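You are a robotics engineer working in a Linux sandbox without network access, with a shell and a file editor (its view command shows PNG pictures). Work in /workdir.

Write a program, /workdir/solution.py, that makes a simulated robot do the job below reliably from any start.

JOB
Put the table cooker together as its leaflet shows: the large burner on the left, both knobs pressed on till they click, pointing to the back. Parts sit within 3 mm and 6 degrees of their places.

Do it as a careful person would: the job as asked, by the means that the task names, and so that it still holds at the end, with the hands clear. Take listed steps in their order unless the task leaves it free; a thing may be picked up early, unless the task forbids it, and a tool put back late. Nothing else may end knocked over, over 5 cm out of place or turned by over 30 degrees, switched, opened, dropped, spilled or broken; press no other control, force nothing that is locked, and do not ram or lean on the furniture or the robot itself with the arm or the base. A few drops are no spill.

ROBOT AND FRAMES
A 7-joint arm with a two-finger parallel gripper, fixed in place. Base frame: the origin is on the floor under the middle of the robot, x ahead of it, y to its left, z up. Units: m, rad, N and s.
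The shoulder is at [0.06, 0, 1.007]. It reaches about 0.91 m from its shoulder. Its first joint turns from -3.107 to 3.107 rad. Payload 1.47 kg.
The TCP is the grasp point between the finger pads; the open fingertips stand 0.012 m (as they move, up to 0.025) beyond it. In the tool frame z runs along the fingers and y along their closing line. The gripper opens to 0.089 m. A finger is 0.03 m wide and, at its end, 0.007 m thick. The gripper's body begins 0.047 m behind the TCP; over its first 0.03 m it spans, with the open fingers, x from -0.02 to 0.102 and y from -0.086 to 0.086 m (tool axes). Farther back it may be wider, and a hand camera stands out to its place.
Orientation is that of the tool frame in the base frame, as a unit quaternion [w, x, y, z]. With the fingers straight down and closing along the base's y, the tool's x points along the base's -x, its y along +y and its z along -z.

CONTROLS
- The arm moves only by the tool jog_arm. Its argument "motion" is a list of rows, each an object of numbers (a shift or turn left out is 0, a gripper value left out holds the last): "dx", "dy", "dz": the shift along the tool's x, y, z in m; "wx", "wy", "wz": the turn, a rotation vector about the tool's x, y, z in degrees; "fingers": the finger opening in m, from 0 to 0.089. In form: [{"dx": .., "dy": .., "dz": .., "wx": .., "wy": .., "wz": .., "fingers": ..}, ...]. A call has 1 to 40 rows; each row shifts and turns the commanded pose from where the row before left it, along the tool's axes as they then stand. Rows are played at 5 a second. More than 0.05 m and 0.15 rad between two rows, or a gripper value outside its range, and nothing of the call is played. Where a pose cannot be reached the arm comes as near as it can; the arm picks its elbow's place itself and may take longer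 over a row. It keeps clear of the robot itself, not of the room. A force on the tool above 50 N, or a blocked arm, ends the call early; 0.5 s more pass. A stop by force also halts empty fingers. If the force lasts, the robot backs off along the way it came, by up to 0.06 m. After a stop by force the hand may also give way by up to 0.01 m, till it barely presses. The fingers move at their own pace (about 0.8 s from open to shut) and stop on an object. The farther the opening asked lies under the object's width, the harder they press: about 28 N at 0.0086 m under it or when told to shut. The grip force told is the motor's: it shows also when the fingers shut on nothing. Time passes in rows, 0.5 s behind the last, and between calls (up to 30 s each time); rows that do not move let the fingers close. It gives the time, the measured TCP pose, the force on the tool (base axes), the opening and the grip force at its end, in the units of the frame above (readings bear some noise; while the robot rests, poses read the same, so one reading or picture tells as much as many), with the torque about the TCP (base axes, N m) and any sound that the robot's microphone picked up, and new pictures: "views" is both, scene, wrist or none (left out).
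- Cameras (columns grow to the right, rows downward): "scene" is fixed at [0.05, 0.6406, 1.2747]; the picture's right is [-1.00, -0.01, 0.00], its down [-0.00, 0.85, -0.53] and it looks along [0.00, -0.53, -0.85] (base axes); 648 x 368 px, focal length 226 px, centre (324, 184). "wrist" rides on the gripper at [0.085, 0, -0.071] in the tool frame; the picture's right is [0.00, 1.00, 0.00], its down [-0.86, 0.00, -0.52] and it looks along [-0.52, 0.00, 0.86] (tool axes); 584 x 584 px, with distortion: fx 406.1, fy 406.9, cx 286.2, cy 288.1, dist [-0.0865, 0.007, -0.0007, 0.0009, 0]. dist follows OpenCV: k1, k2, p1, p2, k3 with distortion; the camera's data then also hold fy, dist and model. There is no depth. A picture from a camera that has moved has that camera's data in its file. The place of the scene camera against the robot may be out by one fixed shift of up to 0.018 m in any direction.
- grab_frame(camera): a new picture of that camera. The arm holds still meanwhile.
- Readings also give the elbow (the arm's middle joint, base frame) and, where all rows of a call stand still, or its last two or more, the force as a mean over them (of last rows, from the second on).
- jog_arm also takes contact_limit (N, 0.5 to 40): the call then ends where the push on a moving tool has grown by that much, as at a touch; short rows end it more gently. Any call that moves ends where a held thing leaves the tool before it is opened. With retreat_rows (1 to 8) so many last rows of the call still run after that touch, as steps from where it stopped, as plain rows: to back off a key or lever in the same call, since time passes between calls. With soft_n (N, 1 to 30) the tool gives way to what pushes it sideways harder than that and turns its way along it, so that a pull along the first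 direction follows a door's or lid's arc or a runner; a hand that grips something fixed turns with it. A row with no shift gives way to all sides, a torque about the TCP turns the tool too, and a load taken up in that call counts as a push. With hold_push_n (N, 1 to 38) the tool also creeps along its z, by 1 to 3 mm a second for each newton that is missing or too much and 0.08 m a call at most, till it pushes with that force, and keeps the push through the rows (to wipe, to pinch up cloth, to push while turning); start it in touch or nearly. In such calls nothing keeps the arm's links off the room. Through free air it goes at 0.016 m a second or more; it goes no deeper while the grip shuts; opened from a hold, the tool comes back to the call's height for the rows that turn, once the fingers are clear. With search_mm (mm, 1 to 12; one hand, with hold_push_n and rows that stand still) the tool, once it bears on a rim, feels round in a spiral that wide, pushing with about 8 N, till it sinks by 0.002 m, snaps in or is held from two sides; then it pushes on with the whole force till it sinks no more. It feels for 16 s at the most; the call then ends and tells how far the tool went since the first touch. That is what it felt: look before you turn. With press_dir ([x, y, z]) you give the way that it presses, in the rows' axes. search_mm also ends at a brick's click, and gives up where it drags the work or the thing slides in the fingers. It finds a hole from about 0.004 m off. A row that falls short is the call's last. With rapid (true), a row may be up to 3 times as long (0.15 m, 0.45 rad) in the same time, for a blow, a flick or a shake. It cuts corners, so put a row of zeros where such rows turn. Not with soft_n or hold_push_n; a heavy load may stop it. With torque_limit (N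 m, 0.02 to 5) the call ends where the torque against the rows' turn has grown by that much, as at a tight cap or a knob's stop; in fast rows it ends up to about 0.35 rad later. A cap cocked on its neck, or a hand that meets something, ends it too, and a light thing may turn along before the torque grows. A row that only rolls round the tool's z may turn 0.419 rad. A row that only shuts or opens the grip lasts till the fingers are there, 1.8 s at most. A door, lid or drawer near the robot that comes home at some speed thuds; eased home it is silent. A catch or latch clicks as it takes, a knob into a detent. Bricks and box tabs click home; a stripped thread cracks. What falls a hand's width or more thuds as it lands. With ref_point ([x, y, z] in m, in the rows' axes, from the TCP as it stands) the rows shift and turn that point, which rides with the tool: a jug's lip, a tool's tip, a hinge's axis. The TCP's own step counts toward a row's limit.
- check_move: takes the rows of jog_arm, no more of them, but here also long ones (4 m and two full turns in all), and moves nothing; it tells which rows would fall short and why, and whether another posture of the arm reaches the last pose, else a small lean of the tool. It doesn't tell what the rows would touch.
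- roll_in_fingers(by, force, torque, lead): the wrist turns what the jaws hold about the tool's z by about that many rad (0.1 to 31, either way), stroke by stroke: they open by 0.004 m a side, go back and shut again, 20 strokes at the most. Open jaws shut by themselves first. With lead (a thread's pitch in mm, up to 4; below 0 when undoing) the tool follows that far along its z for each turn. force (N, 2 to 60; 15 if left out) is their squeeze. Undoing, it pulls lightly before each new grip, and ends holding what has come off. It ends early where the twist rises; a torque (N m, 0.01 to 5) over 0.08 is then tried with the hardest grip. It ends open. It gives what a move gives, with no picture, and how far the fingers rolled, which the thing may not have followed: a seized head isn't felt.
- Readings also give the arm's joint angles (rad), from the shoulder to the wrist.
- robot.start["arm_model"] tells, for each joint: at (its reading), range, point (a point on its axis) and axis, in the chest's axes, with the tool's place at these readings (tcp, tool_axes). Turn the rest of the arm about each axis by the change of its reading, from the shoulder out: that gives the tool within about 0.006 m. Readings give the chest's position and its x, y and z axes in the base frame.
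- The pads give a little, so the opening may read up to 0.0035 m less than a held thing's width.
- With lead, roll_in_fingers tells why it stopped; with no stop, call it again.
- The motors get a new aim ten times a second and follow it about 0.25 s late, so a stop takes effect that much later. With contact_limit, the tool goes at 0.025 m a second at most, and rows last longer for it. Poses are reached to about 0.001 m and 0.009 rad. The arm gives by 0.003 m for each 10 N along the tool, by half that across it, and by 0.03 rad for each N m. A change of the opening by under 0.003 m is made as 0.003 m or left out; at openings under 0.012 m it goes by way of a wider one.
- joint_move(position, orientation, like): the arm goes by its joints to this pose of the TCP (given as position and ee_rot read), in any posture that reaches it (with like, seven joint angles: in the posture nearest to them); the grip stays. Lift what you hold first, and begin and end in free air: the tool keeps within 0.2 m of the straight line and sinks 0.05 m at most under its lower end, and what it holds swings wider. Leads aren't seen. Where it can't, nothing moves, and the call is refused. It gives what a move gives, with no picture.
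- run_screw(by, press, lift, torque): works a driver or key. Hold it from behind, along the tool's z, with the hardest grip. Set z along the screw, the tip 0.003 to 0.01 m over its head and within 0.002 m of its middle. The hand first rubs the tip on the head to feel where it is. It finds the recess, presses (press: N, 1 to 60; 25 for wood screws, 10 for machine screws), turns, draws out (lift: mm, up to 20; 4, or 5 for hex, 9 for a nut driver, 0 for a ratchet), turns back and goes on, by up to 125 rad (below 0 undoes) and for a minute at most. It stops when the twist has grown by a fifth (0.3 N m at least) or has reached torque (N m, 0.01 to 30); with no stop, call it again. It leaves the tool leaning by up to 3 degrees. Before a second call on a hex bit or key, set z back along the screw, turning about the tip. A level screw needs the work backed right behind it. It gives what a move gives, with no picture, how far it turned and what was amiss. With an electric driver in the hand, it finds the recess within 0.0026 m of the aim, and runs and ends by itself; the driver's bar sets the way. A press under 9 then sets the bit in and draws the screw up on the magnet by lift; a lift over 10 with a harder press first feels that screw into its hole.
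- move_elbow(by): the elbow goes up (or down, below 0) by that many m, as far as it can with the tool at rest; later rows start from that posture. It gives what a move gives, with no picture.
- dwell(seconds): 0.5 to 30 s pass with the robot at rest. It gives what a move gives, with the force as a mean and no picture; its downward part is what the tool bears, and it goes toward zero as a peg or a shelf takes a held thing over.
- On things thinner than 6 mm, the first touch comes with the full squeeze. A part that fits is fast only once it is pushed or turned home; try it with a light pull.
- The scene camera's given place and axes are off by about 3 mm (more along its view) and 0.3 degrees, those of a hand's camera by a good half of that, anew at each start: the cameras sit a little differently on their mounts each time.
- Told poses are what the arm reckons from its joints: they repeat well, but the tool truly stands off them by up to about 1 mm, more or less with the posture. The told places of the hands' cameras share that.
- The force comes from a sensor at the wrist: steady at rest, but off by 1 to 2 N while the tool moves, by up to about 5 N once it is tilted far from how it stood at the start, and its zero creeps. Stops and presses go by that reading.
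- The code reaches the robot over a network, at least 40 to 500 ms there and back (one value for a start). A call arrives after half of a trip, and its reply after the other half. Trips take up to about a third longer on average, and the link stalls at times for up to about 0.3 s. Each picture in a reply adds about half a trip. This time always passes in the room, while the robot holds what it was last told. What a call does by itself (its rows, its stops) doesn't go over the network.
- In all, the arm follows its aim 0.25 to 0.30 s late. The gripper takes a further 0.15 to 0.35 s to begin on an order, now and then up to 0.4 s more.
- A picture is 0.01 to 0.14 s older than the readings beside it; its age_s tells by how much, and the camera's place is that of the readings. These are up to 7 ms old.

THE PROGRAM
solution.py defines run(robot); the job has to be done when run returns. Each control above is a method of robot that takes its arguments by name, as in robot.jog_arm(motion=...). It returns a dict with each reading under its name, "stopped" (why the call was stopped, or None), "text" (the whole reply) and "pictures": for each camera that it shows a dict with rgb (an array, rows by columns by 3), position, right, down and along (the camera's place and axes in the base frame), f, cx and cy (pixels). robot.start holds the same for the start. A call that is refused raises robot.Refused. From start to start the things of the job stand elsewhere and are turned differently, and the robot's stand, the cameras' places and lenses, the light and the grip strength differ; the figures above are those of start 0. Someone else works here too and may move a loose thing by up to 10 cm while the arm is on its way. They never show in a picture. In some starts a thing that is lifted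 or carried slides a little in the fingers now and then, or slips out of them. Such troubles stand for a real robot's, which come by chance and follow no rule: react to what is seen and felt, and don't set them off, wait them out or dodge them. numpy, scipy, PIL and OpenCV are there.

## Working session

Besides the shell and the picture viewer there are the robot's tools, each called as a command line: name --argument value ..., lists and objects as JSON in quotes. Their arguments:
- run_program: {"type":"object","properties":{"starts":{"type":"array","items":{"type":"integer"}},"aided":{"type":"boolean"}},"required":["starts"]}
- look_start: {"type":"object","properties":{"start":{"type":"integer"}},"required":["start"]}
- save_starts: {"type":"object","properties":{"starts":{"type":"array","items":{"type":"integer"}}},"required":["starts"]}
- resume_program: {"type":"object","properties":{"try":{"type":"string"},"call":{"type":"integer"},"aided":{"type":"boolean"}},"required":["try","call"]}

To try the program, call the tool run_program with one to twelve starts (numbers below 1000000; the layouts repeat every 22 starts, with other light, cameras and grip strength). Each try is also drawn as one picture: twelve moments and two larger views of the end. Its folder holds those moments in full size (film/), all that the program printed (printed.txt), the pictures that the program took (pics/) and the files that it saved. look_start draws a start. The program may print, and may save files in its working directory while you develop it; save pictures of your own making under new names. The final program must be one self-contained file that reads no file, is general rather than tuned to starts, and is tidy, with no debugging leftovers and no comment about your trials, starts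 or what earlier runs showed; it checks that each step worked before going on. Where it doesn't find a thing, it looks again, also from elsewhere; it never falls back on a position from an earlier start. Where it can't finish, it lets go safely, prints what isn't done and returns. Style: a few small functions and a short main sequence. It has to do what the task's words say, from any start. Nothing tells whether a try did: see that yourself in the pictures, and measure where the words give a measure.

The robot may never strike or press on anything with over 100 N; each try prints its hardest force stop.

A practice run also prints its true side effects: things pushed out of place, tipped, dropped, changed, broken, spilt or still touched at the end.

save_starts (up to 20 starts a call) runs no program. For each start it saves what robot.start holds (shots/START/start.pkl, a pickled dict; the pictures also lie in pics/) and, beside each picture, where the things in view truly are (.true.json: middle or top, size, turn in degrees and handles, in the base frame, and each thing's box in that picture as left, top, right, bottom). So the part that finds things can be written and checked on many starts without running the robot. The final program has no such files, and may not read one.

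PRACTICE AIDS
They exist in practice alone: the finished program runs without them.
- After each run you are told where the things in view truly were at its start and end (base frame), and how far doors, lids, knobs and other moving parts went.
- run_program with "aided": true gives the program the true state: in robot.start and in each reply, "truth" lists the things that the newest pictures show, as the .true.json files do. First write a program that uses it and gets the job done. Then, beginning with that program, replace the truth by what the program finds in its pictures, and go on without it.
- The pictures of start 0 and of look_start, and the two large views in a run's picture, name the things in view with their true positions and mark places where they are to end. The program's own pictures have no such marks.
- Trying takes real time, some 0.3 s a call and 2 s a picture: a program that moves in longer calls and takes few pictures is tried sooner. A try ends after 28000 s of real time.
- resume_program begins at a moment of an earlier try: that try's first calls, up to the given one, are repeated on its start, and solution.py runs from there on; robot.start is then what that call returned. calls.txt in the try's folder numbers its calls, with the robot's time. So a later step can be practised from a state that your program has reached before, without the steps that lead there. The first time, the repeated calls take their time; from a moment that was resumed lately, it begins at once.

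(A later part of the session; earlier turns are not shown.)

run_program --starts '[308,309,310,311,312,313,314,315,316,317,318,319]'

```text
start 308: the program ran to its end; ended at 766 s after 365 calls; force stops 0; side effects: none; picture: runs/016_start308/film.png
truly, at the start (base frame, m): drip dish middle [0.155, 0.685, 0.758], turned 86.0 degrees; large burner base middle [0.326, 0.633, 0.773], turned 131.0 degrees; large flame ring middle [0.58, 0.128, 0.757], turned -50.0 degrees; large burner cap middle [0.523, 0.205, 0.758], turned -50.0 degrees; pan support middle [0.389, 0.781, 0.775], turned 126.0 degrees; knob bezel middle [0.356, 0.408, 0.756], turned -50.0 degrees; drip dish middle [0.706, 0.0, 0.758], turned 90.0 degrees; small burner base middle [0.685, 0.149, 0.773], turned 77.0 degrees; small flame ring middle [0.219, 0.518, 0.757], turned 61.0 degrees; small burner cap middle [0.307, 0.467, 0.758], turned -50.0 degrees; pan support middle [0.82, 0.232, 0.781], turned -36.0 degrees; knob bezel middle [0.474, 0.264, 0.756], turned -50.0 degrees; gas knob middle [0.395, 0.361, 0.765], turned -85.0 degrees; gas knob middle [0.435, 0.311, 0.765], turned -15.0 degrees; table cooker body middle [0.558, 0.454, 0.793], turned -50.0 degrees; cooker parts board middle [0.512, 0.415, 0.746], turned -50.0 degrees
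truly, at the end (base frame, m): drip dish middle [0.506, 0.537, 0.824], turned 44.0 degrees; large burner base middle [0.505, 0.536, 0.84], turned 121.0 degrees; large flame ring middle [0.505, 0.536, 0.849], turned -9.0 degrees; large burner cap middle [0.506, 0.537, 0.86], turned 0.0 degrees; pan support middle [0.506, 0.537, 0.847], turned 130.0 degrees; knob bezel middle [0.466, 0.429, 0.822], turned -92.0 degrees; drip dish middle [0.629, 0.387, 0.824], turned 135.0 degrees; small burner base middle [0.629, 0.387, 0.84], turned 107.0 degrees; small flame ring middle [0.629, 0.388, 0.849], turned 38.0 degrees; small burner cap middle [0.629, 0.386, 0.86], turned -80.0 degrees; pan support middle [0.629, 0.387, 0.847], turned -51.0 degrees; knob bezel middle [0.516, 0.367, 0.822], turned -3.0 degrees; gas knob middle [0.465, 0.429, 0.839], turned -50.0 degrees; gas knob middle [0.516, 0.368, 0.839], turned -51.0 degrees; table cooker body middle [0.558, 0.454, 0.793], turned -50.0 degrees; cooker parts board middle [0.512, 0.416, 0.746], turned -50.0 degrees

start 309: the program ran to its end; ended at 1042 s after 500 calls; force stops 0; side effects: none; picture: runs/016_start309/film.png
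truly, at the start (base frame, m): drip dish middle [0.151, 0.576, 0.758], turned 64.0 degrees; large burner base middle [0.289, 0.474, 0.773], turned -51.0 degrees; large flame ring middle [0.544, 0.021, 0.757], turned -149.0 degrees; large burner cap middle [0.519, 0.1, 0.758], turned -54.0 degrees; pan support middle [0.303, 0.665, 0.781], turned 149.0 degrees; knob bezel middle [0.315, 0.352, 0.756], turned -149.0 degrees; drip dish middle [0.694, -0.13, 0.757], turned 173.0 degrees; small burner base middle [0.61, 0.071, 0.773], turned -106.0 degrees; small flame ring middle [0.193, 0.377, 0.752], turned -116.0 degrees; small burner cap middle [0.254, 0.308, 0.754], turned 101.0 degrees; pan support middle [0.821, 0.062, 0.781], turned 62.0 degrees; knob bezel middle [0.453, 0.146, 0.756], turned -51.0 degrees; gas knob middle [0.374, 0.243, 0.765], turned -86.0 degrees; gas knob middle [0.415, 0.193, 0.765], turned -16.0 degrees; table cooker body middle [0.539, 0.335, 0.793], turned -51.0 degrees; cooker parts board middle [0.492, 0.297, 0.746], turned -51.0 degrees
truly, at the end (base frame, m): drip dish middle [0.487, 0.418, 0.824], turned 32.0 degrees; large burner base middle [0.487, 0.418, 0.84], turned -69.0 degrees; large flame ring middle [0.487, 0.418, 0.849], turned -86.0 degrees; large burner cap middle [0.488, 0.418, 0.86], turned -27.0 degrees; pan support middle [0.486, 0.418, 0.847], turned 129.0 degrees; knob bezel middle [0.445, 0.312, 0.822], turned -158.0 degrees; drip dish middle [0.609, 0.267, 0.824], turned -174.0 degrees; small burner base middle [0.608, 0.268, 0.84], turned -37.0 degrees; small flame ring middle [0.608, 0.268, 0.849], turned -142.0 degrees; small burner cap middle [0.609, 0.268, 0.86], turned 88.0 degrees; pan support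 middle [0.609, 0.268, 0.847], turned 39.0 degrees; knob bezel middle [0.497, 0.249, 0.822], turned -28.0 degrees; gas knob middle [0.446, 0.311, 0.839], turned -51.0 degrees; gas knob middle [0.496, 0.249, 0.839], turned -51.0 degrees; table cooker body middle [0.539, 0.335, 0.793], turned -51.0 degrees; cooker parts board middle [0.492, 0.297, 0.746], turned -51.0 degrees

start 310: the program ran to its end; ended at 875 s after 405 calls; force stops 0; side effects: none; picture: runs/016_start310/film.png
truly, at the start (base frame, m): drip dish middle [0.178, 0.694, 0.758], turned 33.0 degrees; large burner base middle [0.281, 0.557, 0.773], turned 7.0 degrees; large flame ring middle [0.582, 0.139, 0.757], turned -161.0 degrees; large burner cap middle [0.515, 0.193, 0.758], turned -146.0 degrees; pan support middle [0.39, 0.723, 0.781], turned -40.0 degrees; knob bezel middle [0.365, 0.41, 0.756], turned -49.0 degrees; drip dish middle [0.751, 0.014, 0.757], turned 36.0 degrees; small burner base middle [0.845, 0.026, 0.76], turned 13.0 degrees; small flame ring middle [0.197, 0.519, 0.752], turned 64.0 degrees; small burner cap middle [0.337, 0.485, 0.758], turned 50.0 degrees; pan support middle [0.818, 0.274, 0.775], turned 132.0 degrees; knob bezel middle [0.486, 0.269, 0.756], turned -49.0 degrees; gas knob middle [0.357, 0.33, 0.759], turned -157.0 degrees; gas knob middle [0.446, 0.315, 0.765], turned -14.0 degrees
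truly, at the end (base frame, m): drip dish middle [0.513, 0.541, 0.824], turned 2.0 degrees; large burner base middle [0.512, 0.541, 0.84], turned -7.0 degrees; large flame ring middle [0.511, 0.54, 0.849], turned -113.0 degrees; large burner cap middle [0.512, 0.541, 0.86], turned -88.0 degrees; pan support middle [0.512, 0.541, 0.847], turned -49.0 degrees; knob bezel middle [0.475, 0.433, 0.822], turned -67.0 degrees; drip dish middle [0.639, 0.395, 0.824], turned 51.0 degrees; small burner base middle [0.638, 0.394, 0.84], turned -151.0 degrees; small flame ring middle [0.638, 0.393, 0.849], turned 30.0 degrees; small burner cap middle [0.638, 0.394, 0.86], turned 40.0 degrees; pan support middle [0.638, 0.394, 0.847], turned 131.0 degrees; knob bezel middle [0.526, 0.373, 0.822], turned -7.0 degrees; gas knob middle [0.526, 0.373, 0.839], turned -50.0 degrees; gas knob middle [0.474, 0.433, 0.839], turned -50.0 degrees; table cooker body middle [0.567, 0.46, 0.793], turned -49.0 degrees; cooker parts board middle [0.521, 0.421, 0.746], turned -49.0 degrees

start 311: the program ran to its end; ended at 736 s after 380 calls; force stops 0; side effects: none; picture: runs/016_start311/film.png
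truly, at the start (base frame, m): drip dish middle [0.047, 0.636, 0.758], turned 144.0 degrees; large burner base middle [0.2, 0.549, 0.773], turned -40.0 degrees; large flame ring middle [0.55, 0.142, 0.757], turned -40.0 degrees; large burner cap middle [0.48, 0.207, 0.758], turned -40.0 degrees; pan support middle [0.239, 0.759, 0.781], turned 71.0 degrees; knob bezel middle [0.28, 0.377, 0.756], turned -40.0 degrees; drip dish middle [0.69, 0.115, 0.758], turned 50.0 degrees; small burner base middle [0.605, 0.207, 0.773], turned -40.0 degrees; small flame ring middle [0.132, 0.434, 0.753], turned -152.0 degrees; small burner cap middle [0.185, 0.395, 0.756], turned -121.0 degrees; pan support middle [0.83, 0.262, 0.775], turned 111.0 degrees; knob bezel middle [0.422, 0.257, 0.756], turned -40.0 degrees; gas knob middle [0.326, 0.338, 0.765], turned -75.0 degrees; gas knob middle [0.375, 0.296, 0.765], turned -5.0 degrees; table cooker body middle [0.471, 0.459, 0.793], turned -40.0 degrees; cooker parts board middle [0.431, 0.413, 0.746], turned -40.0 degrees
truly, at the end (base frame, m): drip dish middle [0.404, 0.531, 0.824], turned 115.0 degrees; large burner base middle [0.404, 0.53, 0.84], turned -59.0 degrees; large flame ring middle [0.404, 0.53, 0.849], turned 5.0 degrees; large burner cap middle [0.405, 0.53, 0.86], turned -3.0 degrees; pan support middle [0.404, 0.53, 0.847], turned 50.0 degrees; knob bezel middle [0.384, 0.418, 0.822], turned -80.0 degrees; drip dish middle [0.552, 0.406, 0.824], turned 81.0 degrees; small burner base middle [0.552, 0.405, 0.84], turned -33.0 degrees; small flame ring middle [0.551, 0.404, 0.849], turned -155.0 degrees; small burner cap middle [0.552, 0.405, 0.86], turned -145.0 degrees; pan support middle [0.553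, 0.405, 0.847], turned 140.0 degrees; knob bezel middle [0.445, 0.367, 0.822], turned -6.0 degrees; gas knob middle [0.384, 0.418, 0.839], turned -40.0 degrees; gas knob middle [0.445, 0.366, 0.839], turned -40.0 degrees; table cooker body middle [0.471, 0.459, 0.793], turned -40.0 degrees; cooker parts board middle [0.432, 0.413, 0.746], turned -40.0 degrees

start 312: the program ran to its end; ended at 768 s after 370 calls; force stops 0; side effects: none; picture: runs/016_start312/film.png
truly, at the start (base frame, m): drip dish middle [0.206, 0.657, 0.758], turned -119.0 degrees; large burner base middle [0.281, 0.565, 0.773], turned -43.0 degrees; large flame ring middle [0.611, 0.142, 0.757], turned -43.0 degrees; large burner cap middle [0.544, 0.21, 0.758], turned -43.0 degrees; pan support middle [0.282, 0.794, 0.775], turned -138.0 degrees; knob bezel middle [0.319, 0.445, 0.756], turned -134.0 degrees; drip dish middle [0.737, 0.106, 0.758], turned -44.0 degrees; small burner base middle [0.671, 0.237, 0.773], turned 164.0 degrees; small flame ring middle [0.222, 0.523, 0.757], turned -65.0 degrees; small burner cap middle [0.261, 0.403, 0.754], turned -54.0 degrees; pan support middle [0.88, 0.237, 0.781], turned -142.0 degrees; knob bezel middle [0.488, 0.263, 0.756], turned -43.0 degrees; gas knob middle [0.397, 0.348, 0.765], turned -78.0 degrees; gas knob middle [0.443, 0.304, 0.765], turned -8.0 degrees; table cooker body middle [0.546, 0.462, 0.793], turned -43.0 degrees; cooker parts board middle [0.505, 0.418, 0.746], turned -43.0 degrees
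truly, at the end (base frame, m): drip dish middle [0.484, 0.537, 0.824], turned -162.0 degrees; large burner base middle [0.483, 0.537, 0.84], turned -64.0 degrees; large flame ring middle [0.483, 0.538, 0.849], turned 4.0 degrees; large burner cap middle [0.483, 0.537, 0.86], turned -9.0 degrees; pan support middle [0.484, 0.537, 0.847], turned -133.0 degrees; knob bezel middle [0.458, 0.425, 0.822], turned -144.0 degrees; drip dish middle [0.625, 0.405, 0.824], turned -15.0 degrees; small burner base middle [0.626, 0.404, 0.84], turned 162.0 degrees; small flame ring middle [0.625, 0.404, 0.849], turned -107.0 degrees; small burner cap middle [0.625, 0.404, 0.86], turned -91.0 degrees; pan support middle [0.626, 0.405, 0.847], turned -133.0 degrees; knob bezel middle [0.517, 0.371, 0.822], turned -24.0 degrees; gas knob middle [0.458, 0.425, 0.839], turned -43.0 degrees; gas knob middle [0.516, 0.371, 0.839], turned -43.0 degrees; table cooker body middle [0.547, 0.462, 0.793], turned -43.0 degrees; cooker parts board middle [0.505, 0.418, 0.746], turned -43.0 degrees

start 313: the program ran to its end; ended at 664 s after 364 calls; force stops 0; side effects: none; picture: runs/016_start313/film.png
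truly, at the start (base frame, m): drip dish middle [0.396, 0.464, 0.758], turned -120.0 degrees; large burner base middle [0.6, 0.322, 0.773], turned 118.0 degrees; large flame ring middle [0.477, -0.217, 0.757], turned -85.0 degrees; large burner cap middle [0.474, -0.122, 0.758], turned -85.0 degrees; pan support middle [0.61, 0.496, 0.775], turned -159.0 degrees; knob bezel middle [0.451, 0.14, 0.756], turned -85.0 degrees; drip dish middle [0.539, -0.36, 0.758], turned 6.0 degrees; small burner base middle [0.562, -0.264, 0.773], turned 77.0 degrees; small flame ring middle [0.401, 0.31, 0.757], turned -147.0 degrees; small burner cap middle [0.45, 0.235, 0.758], turned 61.0 degrees; pan support middle [0.685, -0.249, 0.781], turned 100.0 degrees; knob bezel middle [0.467, -0.045, 0.756], turned -85.0 degrees; gas knob middle [0.457, 0.08, 0.765], turned -120.0 degrees; gas knob middle [0.462, 0.016, 0.765], turned -50.0 degrees; table cooker body middle [0.644, 0.064, 0.793], turned -85.0 degrees; cooker parts board middle [0.584, 0.058, 0.746], turned -85.0 degrees
truly, at the end (base frame, m): drip dish middle [0.648, 0.16, 0.824], turned -165.0 degrees; large burner base middle [0.647, 0.161, 0.84], turned 112.0 degrees; large flame ring middle [0.648, 0.161, 0.849], turned -25.0 degrees; large burner cap middle [0.647, 0.161, 0.86], turned -27.0 degrees; pan support middle [0.648, 0.161, 0.847], turned -175.0 degrees; knob bezel middle [0.554, 0.096, 0.822], turned -134.0 degrees; drip dish middle [0.665, -0.033, 0.824], turned 36.0 degrees; small burner base middle [0.665, -0.032, 0.84], turned 91.0 degrees; small flame ring middle [0.664, -0.032, 0.849], turned 153.0 degrees; small burner cap middle [0.665, -0.032, 0.86], turned 23.0 degrees; pan support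 middle [0.664, -0.032, 0.847], turned 95.0 degrees; knob bezel middle [0.561, 0.016, 0.822], turned -41.0 degrees; gas knob middle [0.554, 0.096, 0.839], turned -85.0 degrees; gas knob middle [0.561, 0.016, 0.839], turned -85.0 degrees; table cooker body middle [0.644, 0.064, 0.793], turned -85.0 degrees; cooker parts board middle [0.584, 0.058, 0.746], turned -85.0 degrees

start 314: the program ran to its end; ended at 678 s after 353 calls; force stops 0; side effects: none; picture: runs/016_start314/film.png
truly, at the start (base frame, m): drip dish middle [0.43, 0.489, 0.758], turned -72.0 degrees; large burner base middle [0.496, 0.346, 0.773], turned -85.0 degrees; large flame ring middle [0.453, -0.189, 0.757], turned -85.0 degrees; large burner cap middle [0.451, -0.094, 0.758], turned -85.0 degrees; pan support middle [0.598, 0.485, 0.781], turned 86.0 degrees; knob bezel middle [0.43, 0.169, 0.756], turned -85.0 degrees; drip dish middle [0.482, -0.364, 0.758], turned 41.0 degrees; small burner base middle [0.529, -0.19, 0.773], turned -26.0 degrees; small flame ring middle [0.413, 0.37, 0.757], turned 145.0 degrees; small burner cap middle [0.445, 0.263, 0.758], turned 46.0 degrees; pan support middle [0.718, -0.32, 0.775], turned -93.0 degrees; knob bezel middle [0.445, -0.017, 0.756], turned -85.0 degrees; gas knob middle [0.435, 0.108, 0.765], turned -120.0 degrees; gas knob middle [0.44, 0.044, 0.765], turned -50.0 degrees
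truly, at the end (base frame, m): drip dish middle [0.627, 0.188, 0.824], turned -118.0 degrees; large burner base middle [0.626, 0.188, 0.84], turned -105.0 degrees; large flame ring middle [0.626, 0.189, 0.849], turned -22.0 degrees; large burner cap middle [0.627, 0.188, 0.86], turned -33.0 degrees; pan support middle [0.627, 0.188, 0.847], turned 94.0 degrees; knob bezel middle [0.531, 0.123, 0.822], turned -126.0 degrees; drip dish middle [0.642, -0.005, 0.824], turned 86.0 degrees; small burner base middle [0.641, -0.005, 0.84], turned 0.0 degrees; small flame ring middle [0.641, -0.006, 0.849], turned 109.0 degrees; small burner cap middle [0.641, -0.006, 0.86], turned 15.0 degrees; pan support middle [0.642, -0.005, 0.847], turned -85.0 degrees; knob bezel middle [0.539, 0.044, 0.822], turned -36.0 degrees; gas knob middle [0.532, 0.123, 0.839], turned -86.0 degrees; gas knob middle [0.538, 0.044, 0.839], turned -86.0 degrees; table cooker body middle [0.622, 0.09, 0.793], turned -85.0 degrees; cooker parts board middle [0.562, 0.086, 0.746], turned -85.0 degrees

start 315: the program ran to its end; ended at 685 s after 376 calls; force stops 0; side effects: none; picture: runs/016_start315/film.png
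truly, at the start (base frame, m): drip dish middle [-0.003, 0.624, 0.758], turned -41.0 degrees; large burner base middle [0.181, 0.566, 0.773], turned -38.0 degrees; large flame ring middle [0.548, 0.131, 0.757], turned -1.0 degrees; large burner cap middle [0.473, 0.234, 0.758], turned -38.0 degrees; pan support middle [0.245, 0.717, 0.781], turned 16.0 degrees; knob bezel middle [0.266, 0.397, 0.756], turned -38.0 degrees; drip dish middle [0.703, 0.084, 0.758], turned -129.0 degrees; small burner base middle [0.65, 0.195, 0.773], turned 107.0 degrees; small flame ring middle [0.081, 0.571, 0.757], turned 153.0 degrees; small burner cap middle [0.17, 0.437, 0.758], turned 5.0 degrees; pan support middle [0.802, 0.269, 0.781], turned 57.0 degrees; knob bezel middle [0.571, 0.247, 0.756], turned -165.0 degrees; gas knob middle [0.314, 0.359, 0.765], turned -73.0 degrees; gas knob middle [0.364, 0.319, 0.765], turned -3.0 degrees
truly, at the end (base frame, m): drip dish middle [0.386, 0.554, 0.824], turned -85.0 degrees; large burner base middle [0.385, 0.555, 0.84], turned -45.0 degrees; large flame ring middle [0.385, 0.555, 0.849], turned 47.0 degrees; large burner cap middle [0.385, 0.554, 0.86], turned 1.0 degrees; pan support middle [0.386, 0.555, 0.847], turned 52.0 degrees; knob bezel middle [0.369, 0.44, 0.822], turned -77.0 degrees; drip dish middle [0.538, 0.435, 0.824], turned -101.0 degrees; small burner base middle [0.538, 0.434, 0.84], turned 128.0 degrees; small flame ring middle [0.538, 0.434, 0.849], turned 102.0 degrees; small burner cap middle [0.537, 0.434, 0.86], turned -72.0 degrees; pan support middle [0.537, 0.434, 0.847], turned 52.0 degrees; knob bezel middle [0.431, 0.392, 0.822], turned -117.0 degrees; gas knob middle [0.369, 0.441, 0.839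], turned -38.0 degrees; gas knob middle [0.431, 0.391, 0.839], turned -38.0 degrees; table cooker body middle [0.454, 0.485, 0.793], turned -38.0 degrees; cooker parts board middle [0.417, 0.437, 0.746], turned -38.0 degrees

start 316: the program ran to its end; ended at 742 s after 367 calls; force stops 0; side effects: none; picture: runs/016_start316/film.png
truly, at the start (base frame, m): drip dish middle [0.421, 0.465, 0.758], turned -174.0 degrees; large burner base middle [0.528, 0.345, 0.773], turned -87.0 degrees; large flame ring middle [0.516, -0.286, 0.757], turned -33.0 degrees; large burner cap middle [0.43, -0.164, 0.756], turned 33.0 degrees; pan support middle [0.699, 0.482, 0.775], turned 145.0 degrees; knob bezel middle [0.458, 0.168, 0.756], turned -87.0 degrees; drip dish middle [0.524, -0.411, 0.753], turned -88.0 degrees; small burner base middle [0.612, -0.194, 0.773], turned -96.0 degrees; small flame ring middle [0.521, 0.414, 0.757], turned 26.0 degrees; small burner cap middle [0.397, 0.266, 0.753], turned 129.0 degrees; pan support middle [0.703, -0.326, 0.781], turned -10.0 degrees; knob bezel middle [0.469, -0.017, 0.756], turned -87.0 degrees; gas knob middle [0.462, 0.107, 0.765], turned -122.0 degrees; gas knob middle [0.466, 0.043, 0.765], turned -52.0 degrees
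truly, at the end (base frame, m): drip dish middle [0.656, 0.184, 0.824], turned 141.0 degrees; large burner base middle [0.655, 0.184, 0.84], turned -103.0 degrees; large flame ring middle [0.655, 0.184, 0.849], turned 19.0 degrees; large burner cap middle [0.656, 0.184, 0.86], turned 56.0 degrees; pan support middle [0.656, 0.184, 0.847], turned -177.0 degrees; knob bezel middle [0.56, 0.121, 0.822], turned -122.0 degrees; drip dish middle [0.667, -0.009, 0.824], turned -58.0 degrees; small burner base middle [0.666, -0.01, 0.84], turned -56.0 degrees; small flame ring middle [0.667, -0.01, 0.849], turned -22.0 degrees; small burner cap middle [0.666, -0.01, 0.86], turned 117.0 degrees; pan support middle [0.667, -0.01, 0.847], turned 3.0 degrees; knob bezel middle [0.564, 0.041, 0.822], turned -51.0 degrees; gas knob middle [0.559, 0.121, 0.839], turned -87.0 degrees; gas knob middle [0.564, 0.041, 0.839], turned -87.0 degrees; table cooker body middle [0.649, 0.086, 0.793], turned -87.0 degrees; cooker parts board middle [0.589, 0.083, 0.746], turned -87.0 degrees

start 317: the program ran to its end; ended at 708 s after 362 calls; force stops 0; side effects: none; picture: runs/016_start317/film.png
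truly, at the start (base frame, m): drip dish middle [0.041, 0.614, 0.758], turned 171.0 degrees; large burner base middle [0.215, 0.578, 0.773], turned -51.0 degrees; large flame ring middle [0.469, 0.11, 0.757], turned 135.0 degrees; large burner cap middle [0.429, 0.191, 0.758], turned -51.0 degrees; pan support middle [0.287, 0.714, 0.781], turned 74.0 degrees; knob bezel middle [0.262, 0.394, 0.756], turned -51.0 degrees; drip dish middle [0.544, 0.002, 0.758], turned -142.0 degrees; small burner base middle [0.589, 0.157, 0.773], turned -49.0 degrees; small flame ring middle [0.146, 0.491, 0.757], turned -37.0 degrees; small burner cap middle [0.214, 0.454, 0.758], turned -51.0 degrees; pan support middle [0.738, 0.172, 0.781], turned -144.0 degrees; knob bezel middle [0.38, 0.25, 0.756], turned -51.0 degrees; gas knob middle [0.301, 0.347, 0.765], turned -86.0 degrees; gas knob middle [0.341, 0.297, 0.765], turned -16.0 degrees
truly, at the end (base frame, m): drip dish middle [0.413, 0.523, 0.824], turned 142.0 degrees; large burner base middle [0.413, 0.522, 0.84], turned -65.0 degrees; large flame ring middle [0.412, 0.522, 0.849], turned -155.0 degrees; large burner cap middle [0.413, 0.522, 0.86], turned -6.0 degrees; pan support middle [0.412, 0.523, 0.847], turned 130.0 degrees; knob bezel middle [0.372, 0.416, 0.822], turned -78.0 degrees; drip dish middle [0.535, 0.373, 0.824], turned -112.0 degrees; small burner base middle [0.536, 0.372, 0.84], turned -32.0 degrees; small flame ring middle [0.535, 0.372, 0.849], turned -98.0 degrees; small burner cap middle [0.536, 0.373, 0.86], turned -86.0 degrees; pan support middle [0.535, 0.372, 0.847], turned -141.0 degrees; knob bezel middle [0.423, 0.354, 0.822], turned -8.0 degrees; gas knob middle [0.372, 0.415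, 0.839], turned -50.0 degrees; gas knob middle [0.422, 0.353, 0.839], turned -51.0 degrees; table cooker body middle [0.465, 0.44, 0.793], turned -51.0 degrees; cooker parts board middle [0.418, 0.401, 0.746], turned -51.0 degrees

start 318: the program ran to its end; ended at 703 s after 390 calls; force stops 0; side effects: none; picture: runs/016_start318/film.png
truly, at the start (base frame, m): drip dish middle [0.175, 0.694, 0.757], turned 27.0 degrees; large burner base middle [0.331, 0.573, 0.773], turned -49.0 degrees; large flame ring middle [0.593, 0.092, 0.757], turned 4.0 degrees; large burner cap middle [0.575, 0.201, 0.758], turned 101.0 degrees; pan support middle [0.369, 0.786, 0.775], turned 161.0 degrees; knob bezel middle [0.385, 0.391, 0.756], turned -49.0 degrees; drip dish middle [0.738, -0.025, 0.758], turned -142.0 degrees; small burner base middle [0.7, 0.165, 0.773], turned 171.0 degrees; small flame ring middle [0.282, 0.523, 0.757], turned -115.0 degrees; small burner cap middle [0.334, 0.449, 0.758], turned -49.0 degrees; pan support middle [0.858, 0.237, 0.781], turned 17.0 degrees; knob bezel middle [0.508, 0.252, 0.756], turned -49.0 degrees; gas knob middle [0.425, 0.345, 0.765], turned -84.0 degrees; gas knob middle [0.467, 0.297, 0.765], turned -14.0 degrees; cooker parts board middle [0.54, 0.404, 0.746], turned -49.0 degrees; table cooker body middle [0.585, 0.444, 0.793], turned -49.0 degrees
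truly, at the end (base frame, m): drip dish middle [0.53, 0.524, 0.824], turned 10.0 degrees; large burner base middle [0.53, 0.524, 0.84], turned -74.0 degrees; large flame ring middle [0.53, 0.524, 0.849], turned 37.0 degrees; large burner cap middle [0.53, 0.525, 0.86], turned 132.0 degrees; pan support middle [0.531, 0.525, 0.847], turned -49.0 degrees; knob bezel middle [0.494, 0.416, 0.822], turned -93.0 degrees; drip dish middle [0.658, 0.38, 0.824], turned -111.0 degrees; small burner base middle [0.658, 0.38, 0.84], turned -180.0 degrees; small flame ring middle [0.657, 0.379, 0.849], turned -150.0 degrees; small burner cap middle [0.658, 0.38, 0.86], turned -68.0 degrees; pan support middle [0.659, 0.379, 0.847], turned 42.0 degrees; knob bezel middle [0.547, 0.357, 0.822], turned 7.0 degrees; gas knob middle [0.493, 0.417, 0.839], turned -49.0 degrees; gas knob middle [0.546, 0.357, 0.839], turned -49.0 degrees; table cooker body middle [0.586, 0.445, 0.793], turned -49.0 degrees; cooker parts board middle [0.54, 0.404, 0.746], turned -49.0 degrees

start 319: the program ran to its end; ended at 1033 s after 486 calls; force stops 0; side effects: none; picture: runs/016_start319/film.png
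truly, at the start (base frame, m): drip dish middle [0.233, 0.536, 0.758], turned -162.0 degrees; large burner base middle [0.343, 0.477, 0.773], turned -125.0 degrees; large flame ring middle [0.585, -0.022, 0.757], turned 53.0 degrees; large burner cap middle [0.555, 0.059, 0.758], turned -159.0 degrees; pan support middle [0.358, 0.677, 0.775], turned 115.0 degrees; knob bezel middle [0.345, 0.262, 0.752], turned 134.0 degrees; drip dish middle [0.693, -0.149, 0.758], turned -8.0 degrees; small burner base middle [0.852, -0.116, 0.76], turned 107.0 degrees; small flame ring middle [0.292, 0.407, 0.757], turned -52.0 degrees; small burner cap middle [0.311, 0.342, 0.758], turned -120.0 degrees; pan support middle [0.806, 0.053, 0.781], turned -139.0 degrees; knob bezel middle [0.518, 0.13, 0.756], turned -52.0 degrees; gas knob middle [0.397, 0.192, 0.759], turned 137.0 degrees; gas knob middle [0.48, 0.178, 0.765], turned -17.0 degrees
truly, at the end (base frame, m): drip dish middle [0.554, 0.402, 0.824], turned 153.0 degrees; large burner base middle [0.555, 0.402, 0.84], turned -148.0 degrees; large flame ring middle [0.555, 0.401, 0.849], turned 118.0 degrees; large burner cap middle [0.555, 0.402, 0.86], turned -114.0 degrees; pan support middle [0.555, 0.401, 0.847], turned 128.0 degrees; knob bezel middle [0.563, 0.233, 0.822], turned -175.0 degrees; drip dish middle [0.676, 0.25, 0.824], turned 22.0 degrees; small burner base middle [0.676, 0.249, 0.84], turned 104.0 degrees; small flame ring middle [0.676, 0.25, 0.849], turned -93.0 degrees; small burner cap middle [0.676, 0.249, 0.86], turned -145.0 degrees; pan support middle [0.676, 0.249, 0.847], turned -141.0 degrees; knob bezel middle [0.513, 0.295, 0.822], turned 2.0 degrees; gas knob middle [0.562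, 0.232, 0.839], turned -51.0 degrees; gas knob middle [0.513, 0.295, 0.839], turned -52.0 degrees; table cooker body middle [0.606, 0.318, 0.793], turned -52.0 degrees; cooker parts board middle [0.559, 0.28, 0.746], turned -52.0 degrees
```

```bash
cd /workdir && cp solution.py old/final_016.py && ls runs/016_start308 && for d in runs/016_*; do echo $d $(wc -c < $d/printed.txt) $(grep -ci -E "click|snap" $d/calls.txt) $(grep -ci thud $d/calls.txt); done; head -c 1200 runs/016_start308/calls.txt
```

```text
calls.txt
film
film.png
pics
printed.txt
solution.py
runs/016_start308 0 0 0
runs/016_start309 0 0 0
runs/016_start310 0 0 0
runs/016_start311 0 0 0
runs/016_start312 0 0 0
runs/016_start313 0 0 0
runs/016_start314 0 0 0
runs/016_start315 0 0 0
runs/016_start316 0 0 0
runs/016_start317 0 0 0
runs/016_start318 0 0 0
runs/016_start319 0 0 0
1 3.6 s joint_move
2 4.8 s jog_arm
3 7.7 s jog_arm
4 8.8 s jog_arm
5 13.2 s jog_arm
6 14.2 s jog_arm
7 18.6 s jog_arm
8 19.6 s jog_arm
9 23.6 s jog_arm
10 24.7 s jog_arm
11 28.8 s jog_arm
12 29.8 s jog_arm
13 33.8 s jog_arm
14 34.9 s jog_arm
15 37.3 s jog_arm
16 38.4 s jog_arm
17 41.9 s jog_arm
18 44.9 s jog_arm
19 49.2 s jog_arm
20 51.0 s jog_arm
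21 52.1 s jog_arm
22 55.1 s jog_arm
23 56.1 s jog_arm
24 59.1 s jog_arm
25 60.2 s jog_arm
26 63.3 s jog_arm
27 64.3 s jog_arm
28 73.7 s jog_arm
29 74.8 s jog_arm
30 78.4 s jog_arm
31 79.5 s jog_arm
32 85.1 s jog_arm
33 86.2 s jog_arm
34 88.2 s jog_arm
35 89.6 s jog_arm
36 91.7 s jog_arm
37 93.2 s jog_arm
38 94.8 s jog_arm
39 98.3 s jog_arm
40 99.6 s jog_arm
41 100.8 s jog_arm
42 101.8 s jog_arm
43 103.6 s jog_arm
44 104.6 s jog_arm
45 106.6 s jog_arm
46 107.8 s jog_arm
47 111.8 s jog_arm
48 113.2 s jog_arm
49 114.7 s jog_arm
50 115.7 s jog_arm
51 120.8 s jog_arm
52 122.6 s jog_arm
53 123.7 s jog_arm
54 127.3 s jog_arm
55 128.4 s jog_arm
56 134.1 s jog_arm
57 135.1 s jog_arm
58 137.1 s jog_arm
59 138.6 s jog_arm
60 140.6 s jog_arm
61 142.0 s jog_arm
62 143.8 s jog_arm
63 147.3 s jog_arm
64 148.6 s jog_arm
65 149.9 s jog_arm
66 150.9 s jog_
```

View /workdir/runs/016_start309/film.png

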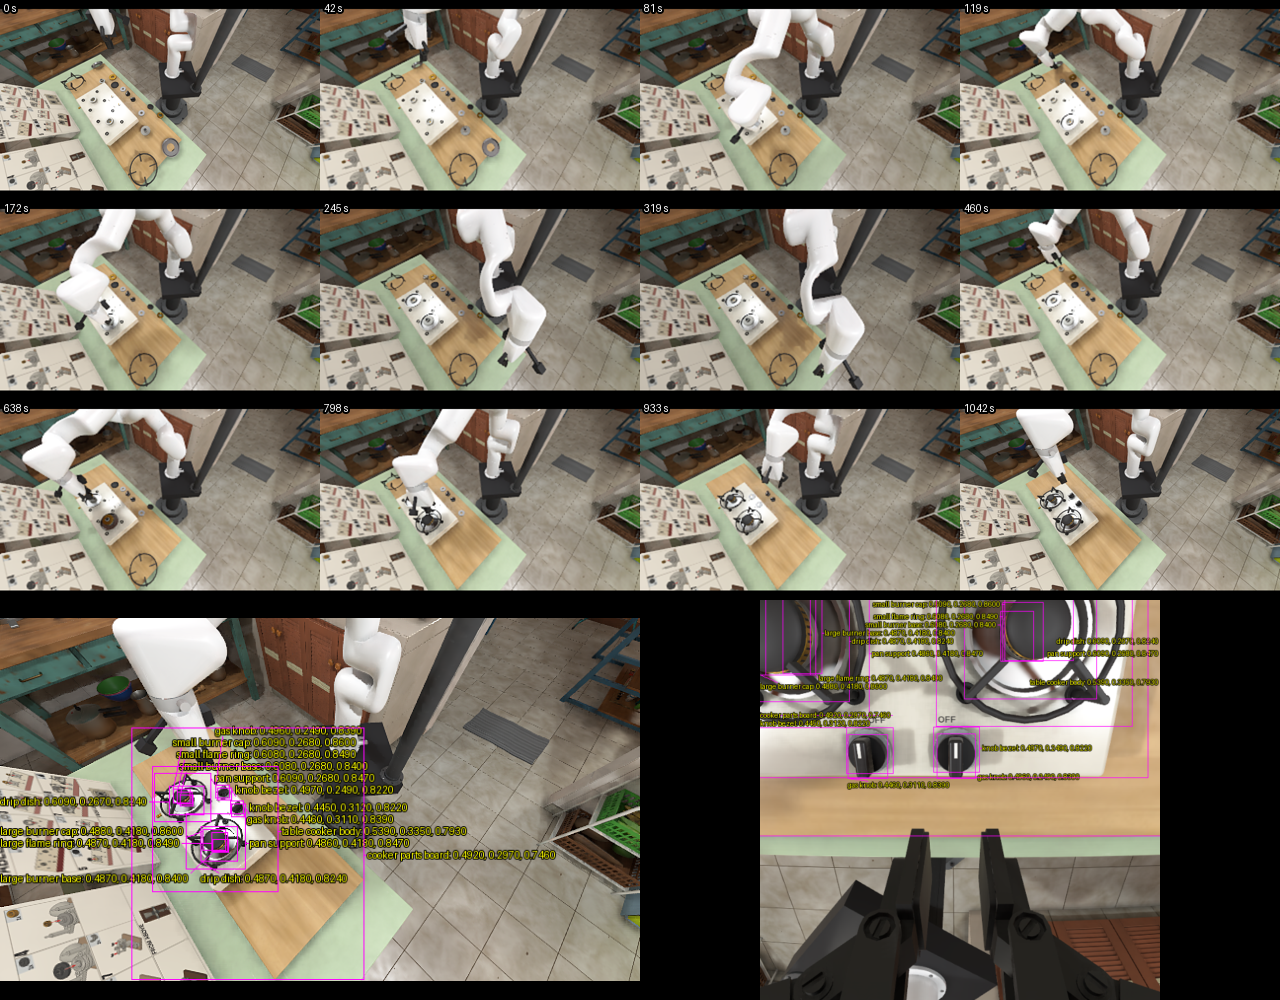

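```bash
cd /workdir && cat mont.py; ls runs/016_start309/pics | grep png | wc -l; ls runs/016_start309/pics | grep png | tr '\n' ' '; for d in runs/016_*; do echo $d $(ls $d/pics | grep -c png); done
```

```text
import sys,cv2,numpy as np
# mont.py ncols size flip files...
n=int(sys.argv[1]);sz=int(sys.argv[2]);fl=int(sys.argv[3])
ims=[]
for f in sys.argv[4:]:
    im=cv2.imread(f)
    if fl: im=im[::-1,::-1]
    im=cv2.resize(im,(sz,int(sz*im.shape[0]/im.shape[1])),interpolation=cv2.INTER_AREA if sz<im.shape[1] else cv2.INTER_CUBIC).copy()
    cv2.putText(im,f.split('/')[-1][:-4],(5,18),0,.6,(0,255,255),2);ims.append(im)
H=max(i.shape[0] for i in ims)
ims=[np.pad(i,((0,H-i.shape[0]),(0,0),(0,0))) for i in ims]
while len(ims)%n: ims.append(ims[0]*0)
cv2.imwrite('/workdir/v.png',np.vstack([np.hstack(ims[i:i+n]) for i in range(0,len(ims),n)]))
134
000_scene.png 000_wrist.png 002_wrist.png 005_wrist.png 007_wrist.png 010_wrist.png 013_wrist.png 015_wrist.png 022_wrist.png 025_wrist.png 027_wrist.png 030_wrist.png 033_wrist.png 035_wrist.png 039_wrist.png 050_wrist.png 058_wrist.png 062_wrist.png 065_wrist.png 068_wrist.png 079_wrist.png 086_wrist.png 090_wrist.png 092_wrist.png 095_wrist.png 105_wrist.png 112_wrist.png 116_wrist.png 118_wrist.png 121_wrist.png 130_wrist.png 132_wrist.png 135_wrist.png 137_wrist.png 140_wrist.png 142_wrist.png 145_wrist.png 149_wrist.png 152_wrist.png 156_wrist.png 158_wrist.png 160_wrist.png 163_wrist.png 165_wrist.png 168_wrist.png 170_wrist.png 173_wrist.png 175_wrist.png 177_wrist.png 179_wrist.png 182_wrist.png 184_wrist.png 186_wrist.png 188_wrist.png 191_wrist.png 193_wrist.png 195_wrist.png 197_wrist.png 200_wrist.png 202_wrist.png 204_wrist.png 206_wrist.png 208_wrist.png 211_wrist.png 221_wrist.png 227_wrist.png 229_wrist.png 232_wrist.png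 240_wrist.png 242_wrist.png 245_wrist.png 247_wrist.png 249_wrist.png 251_wrist.png 261_wrist.png 263_wrist.png 269_wrist.png 271_wrist.png 274_wrist.png 283_wrist.png 289_wrist.png 293_wrist.png 295_wrist.png 297_wrist.png 306_wrist.png 313_wrist.png 316_wrist.png 318_wrist.png 320_wrist.png 330_wrist.png 336_wrist.png 339_wrist.png 343_wrist.png 345_wrist.png 355_wrist.png 361_wrist.png 366_wrist.png 368_wrist.png 371_wrist.png 380_wrist.png 386_wrist.png 389_wrist.png 391_wrist.png 394_wrist.png 397_wrist.png 399_wrist.png 401_wrist.png 410_wrist.png 417_wrist.png 420_wrist.png 422_wrist.png 424_wrist.png 433_wrist.png 440_wrist.png 445_wrist.png 447_wrist.png 449_wrist.png 458_wrist.png 465_wrist.png 468_wrist.png 470_wrist.png 472_wrist.png 481_wrist.png 487_wrist.png 490_wrist.png 493_wrist.png 495_wrist.png 504_wrist.png 523_wrist.png 526_wrist.png 528_wrist.png 530_wrist.png 539_wrist.png 554_wrist.png runs/016_start308 88
runs/016_start309 134
runs/016_start310 97
runs/016_start311 92
runs/016_start312 90
runs/016_start313 85
runs/016_start314 83
runs/016_start315 91
runs/016_start316 87
runs/016_start317 85
runs/016_start318 95
runs/016_start319 126
```

```bash
cd /workdir && python mont.py 8 230 0 $(ls runs/016_start309/pics/*_wrist.png | sed -n '28,83p')
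```

```text
(no output)
```

View /workdir/v.png

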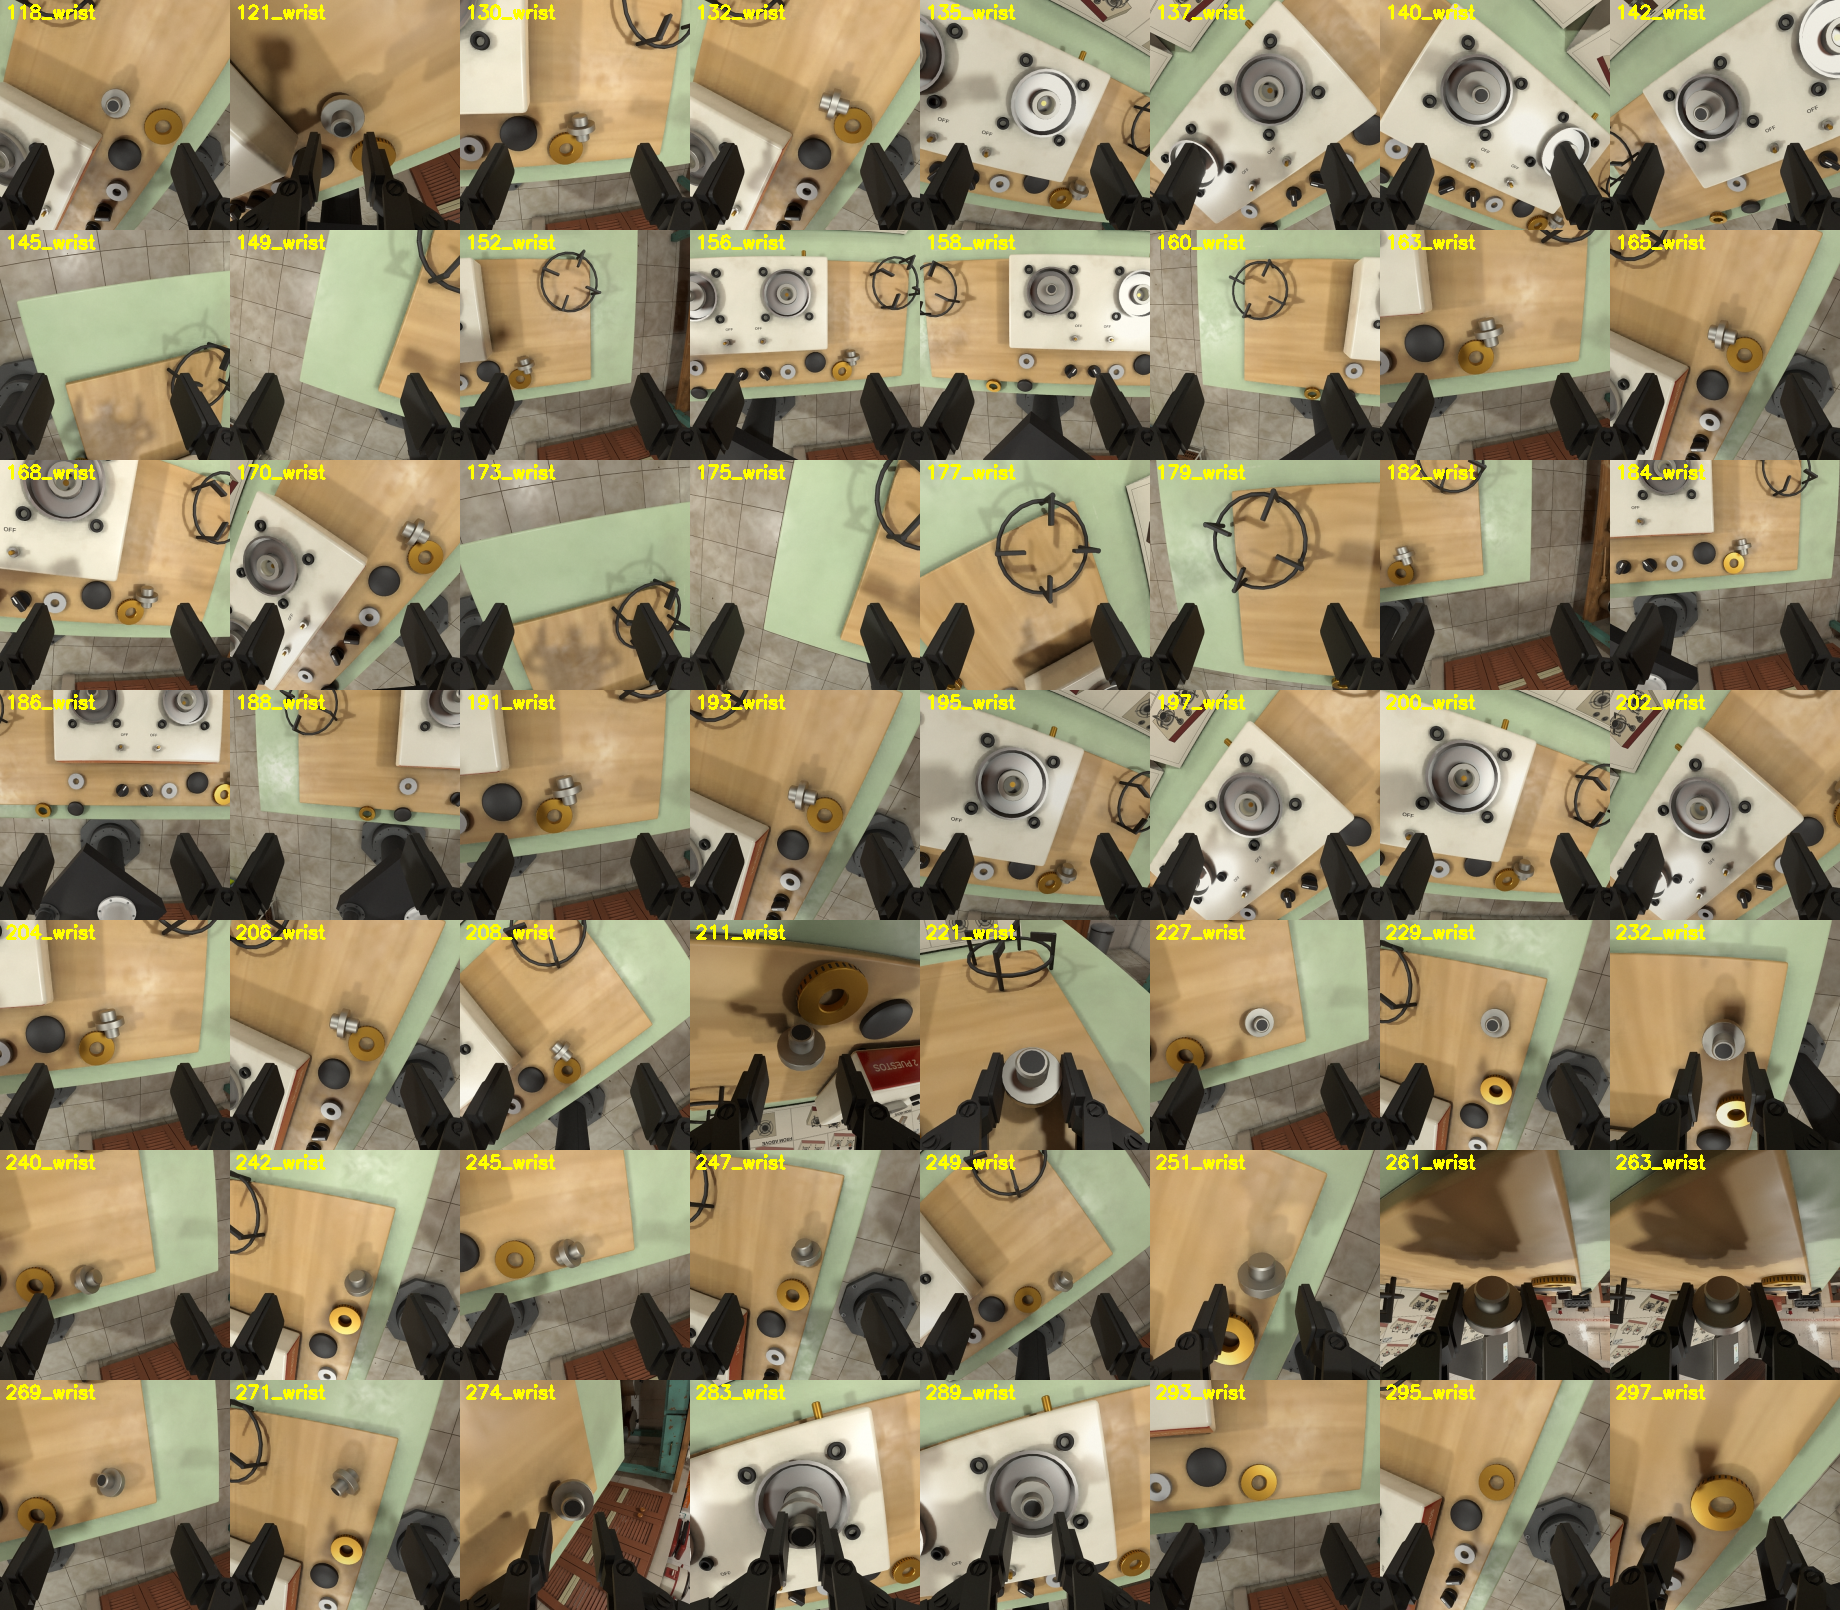

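```bash
cd /workdir && python mont.py 10 190 0 $(ls runs/016_start319/pics/*_wrist.png | sed -n '27,125p')
```

```text
(no output)
```

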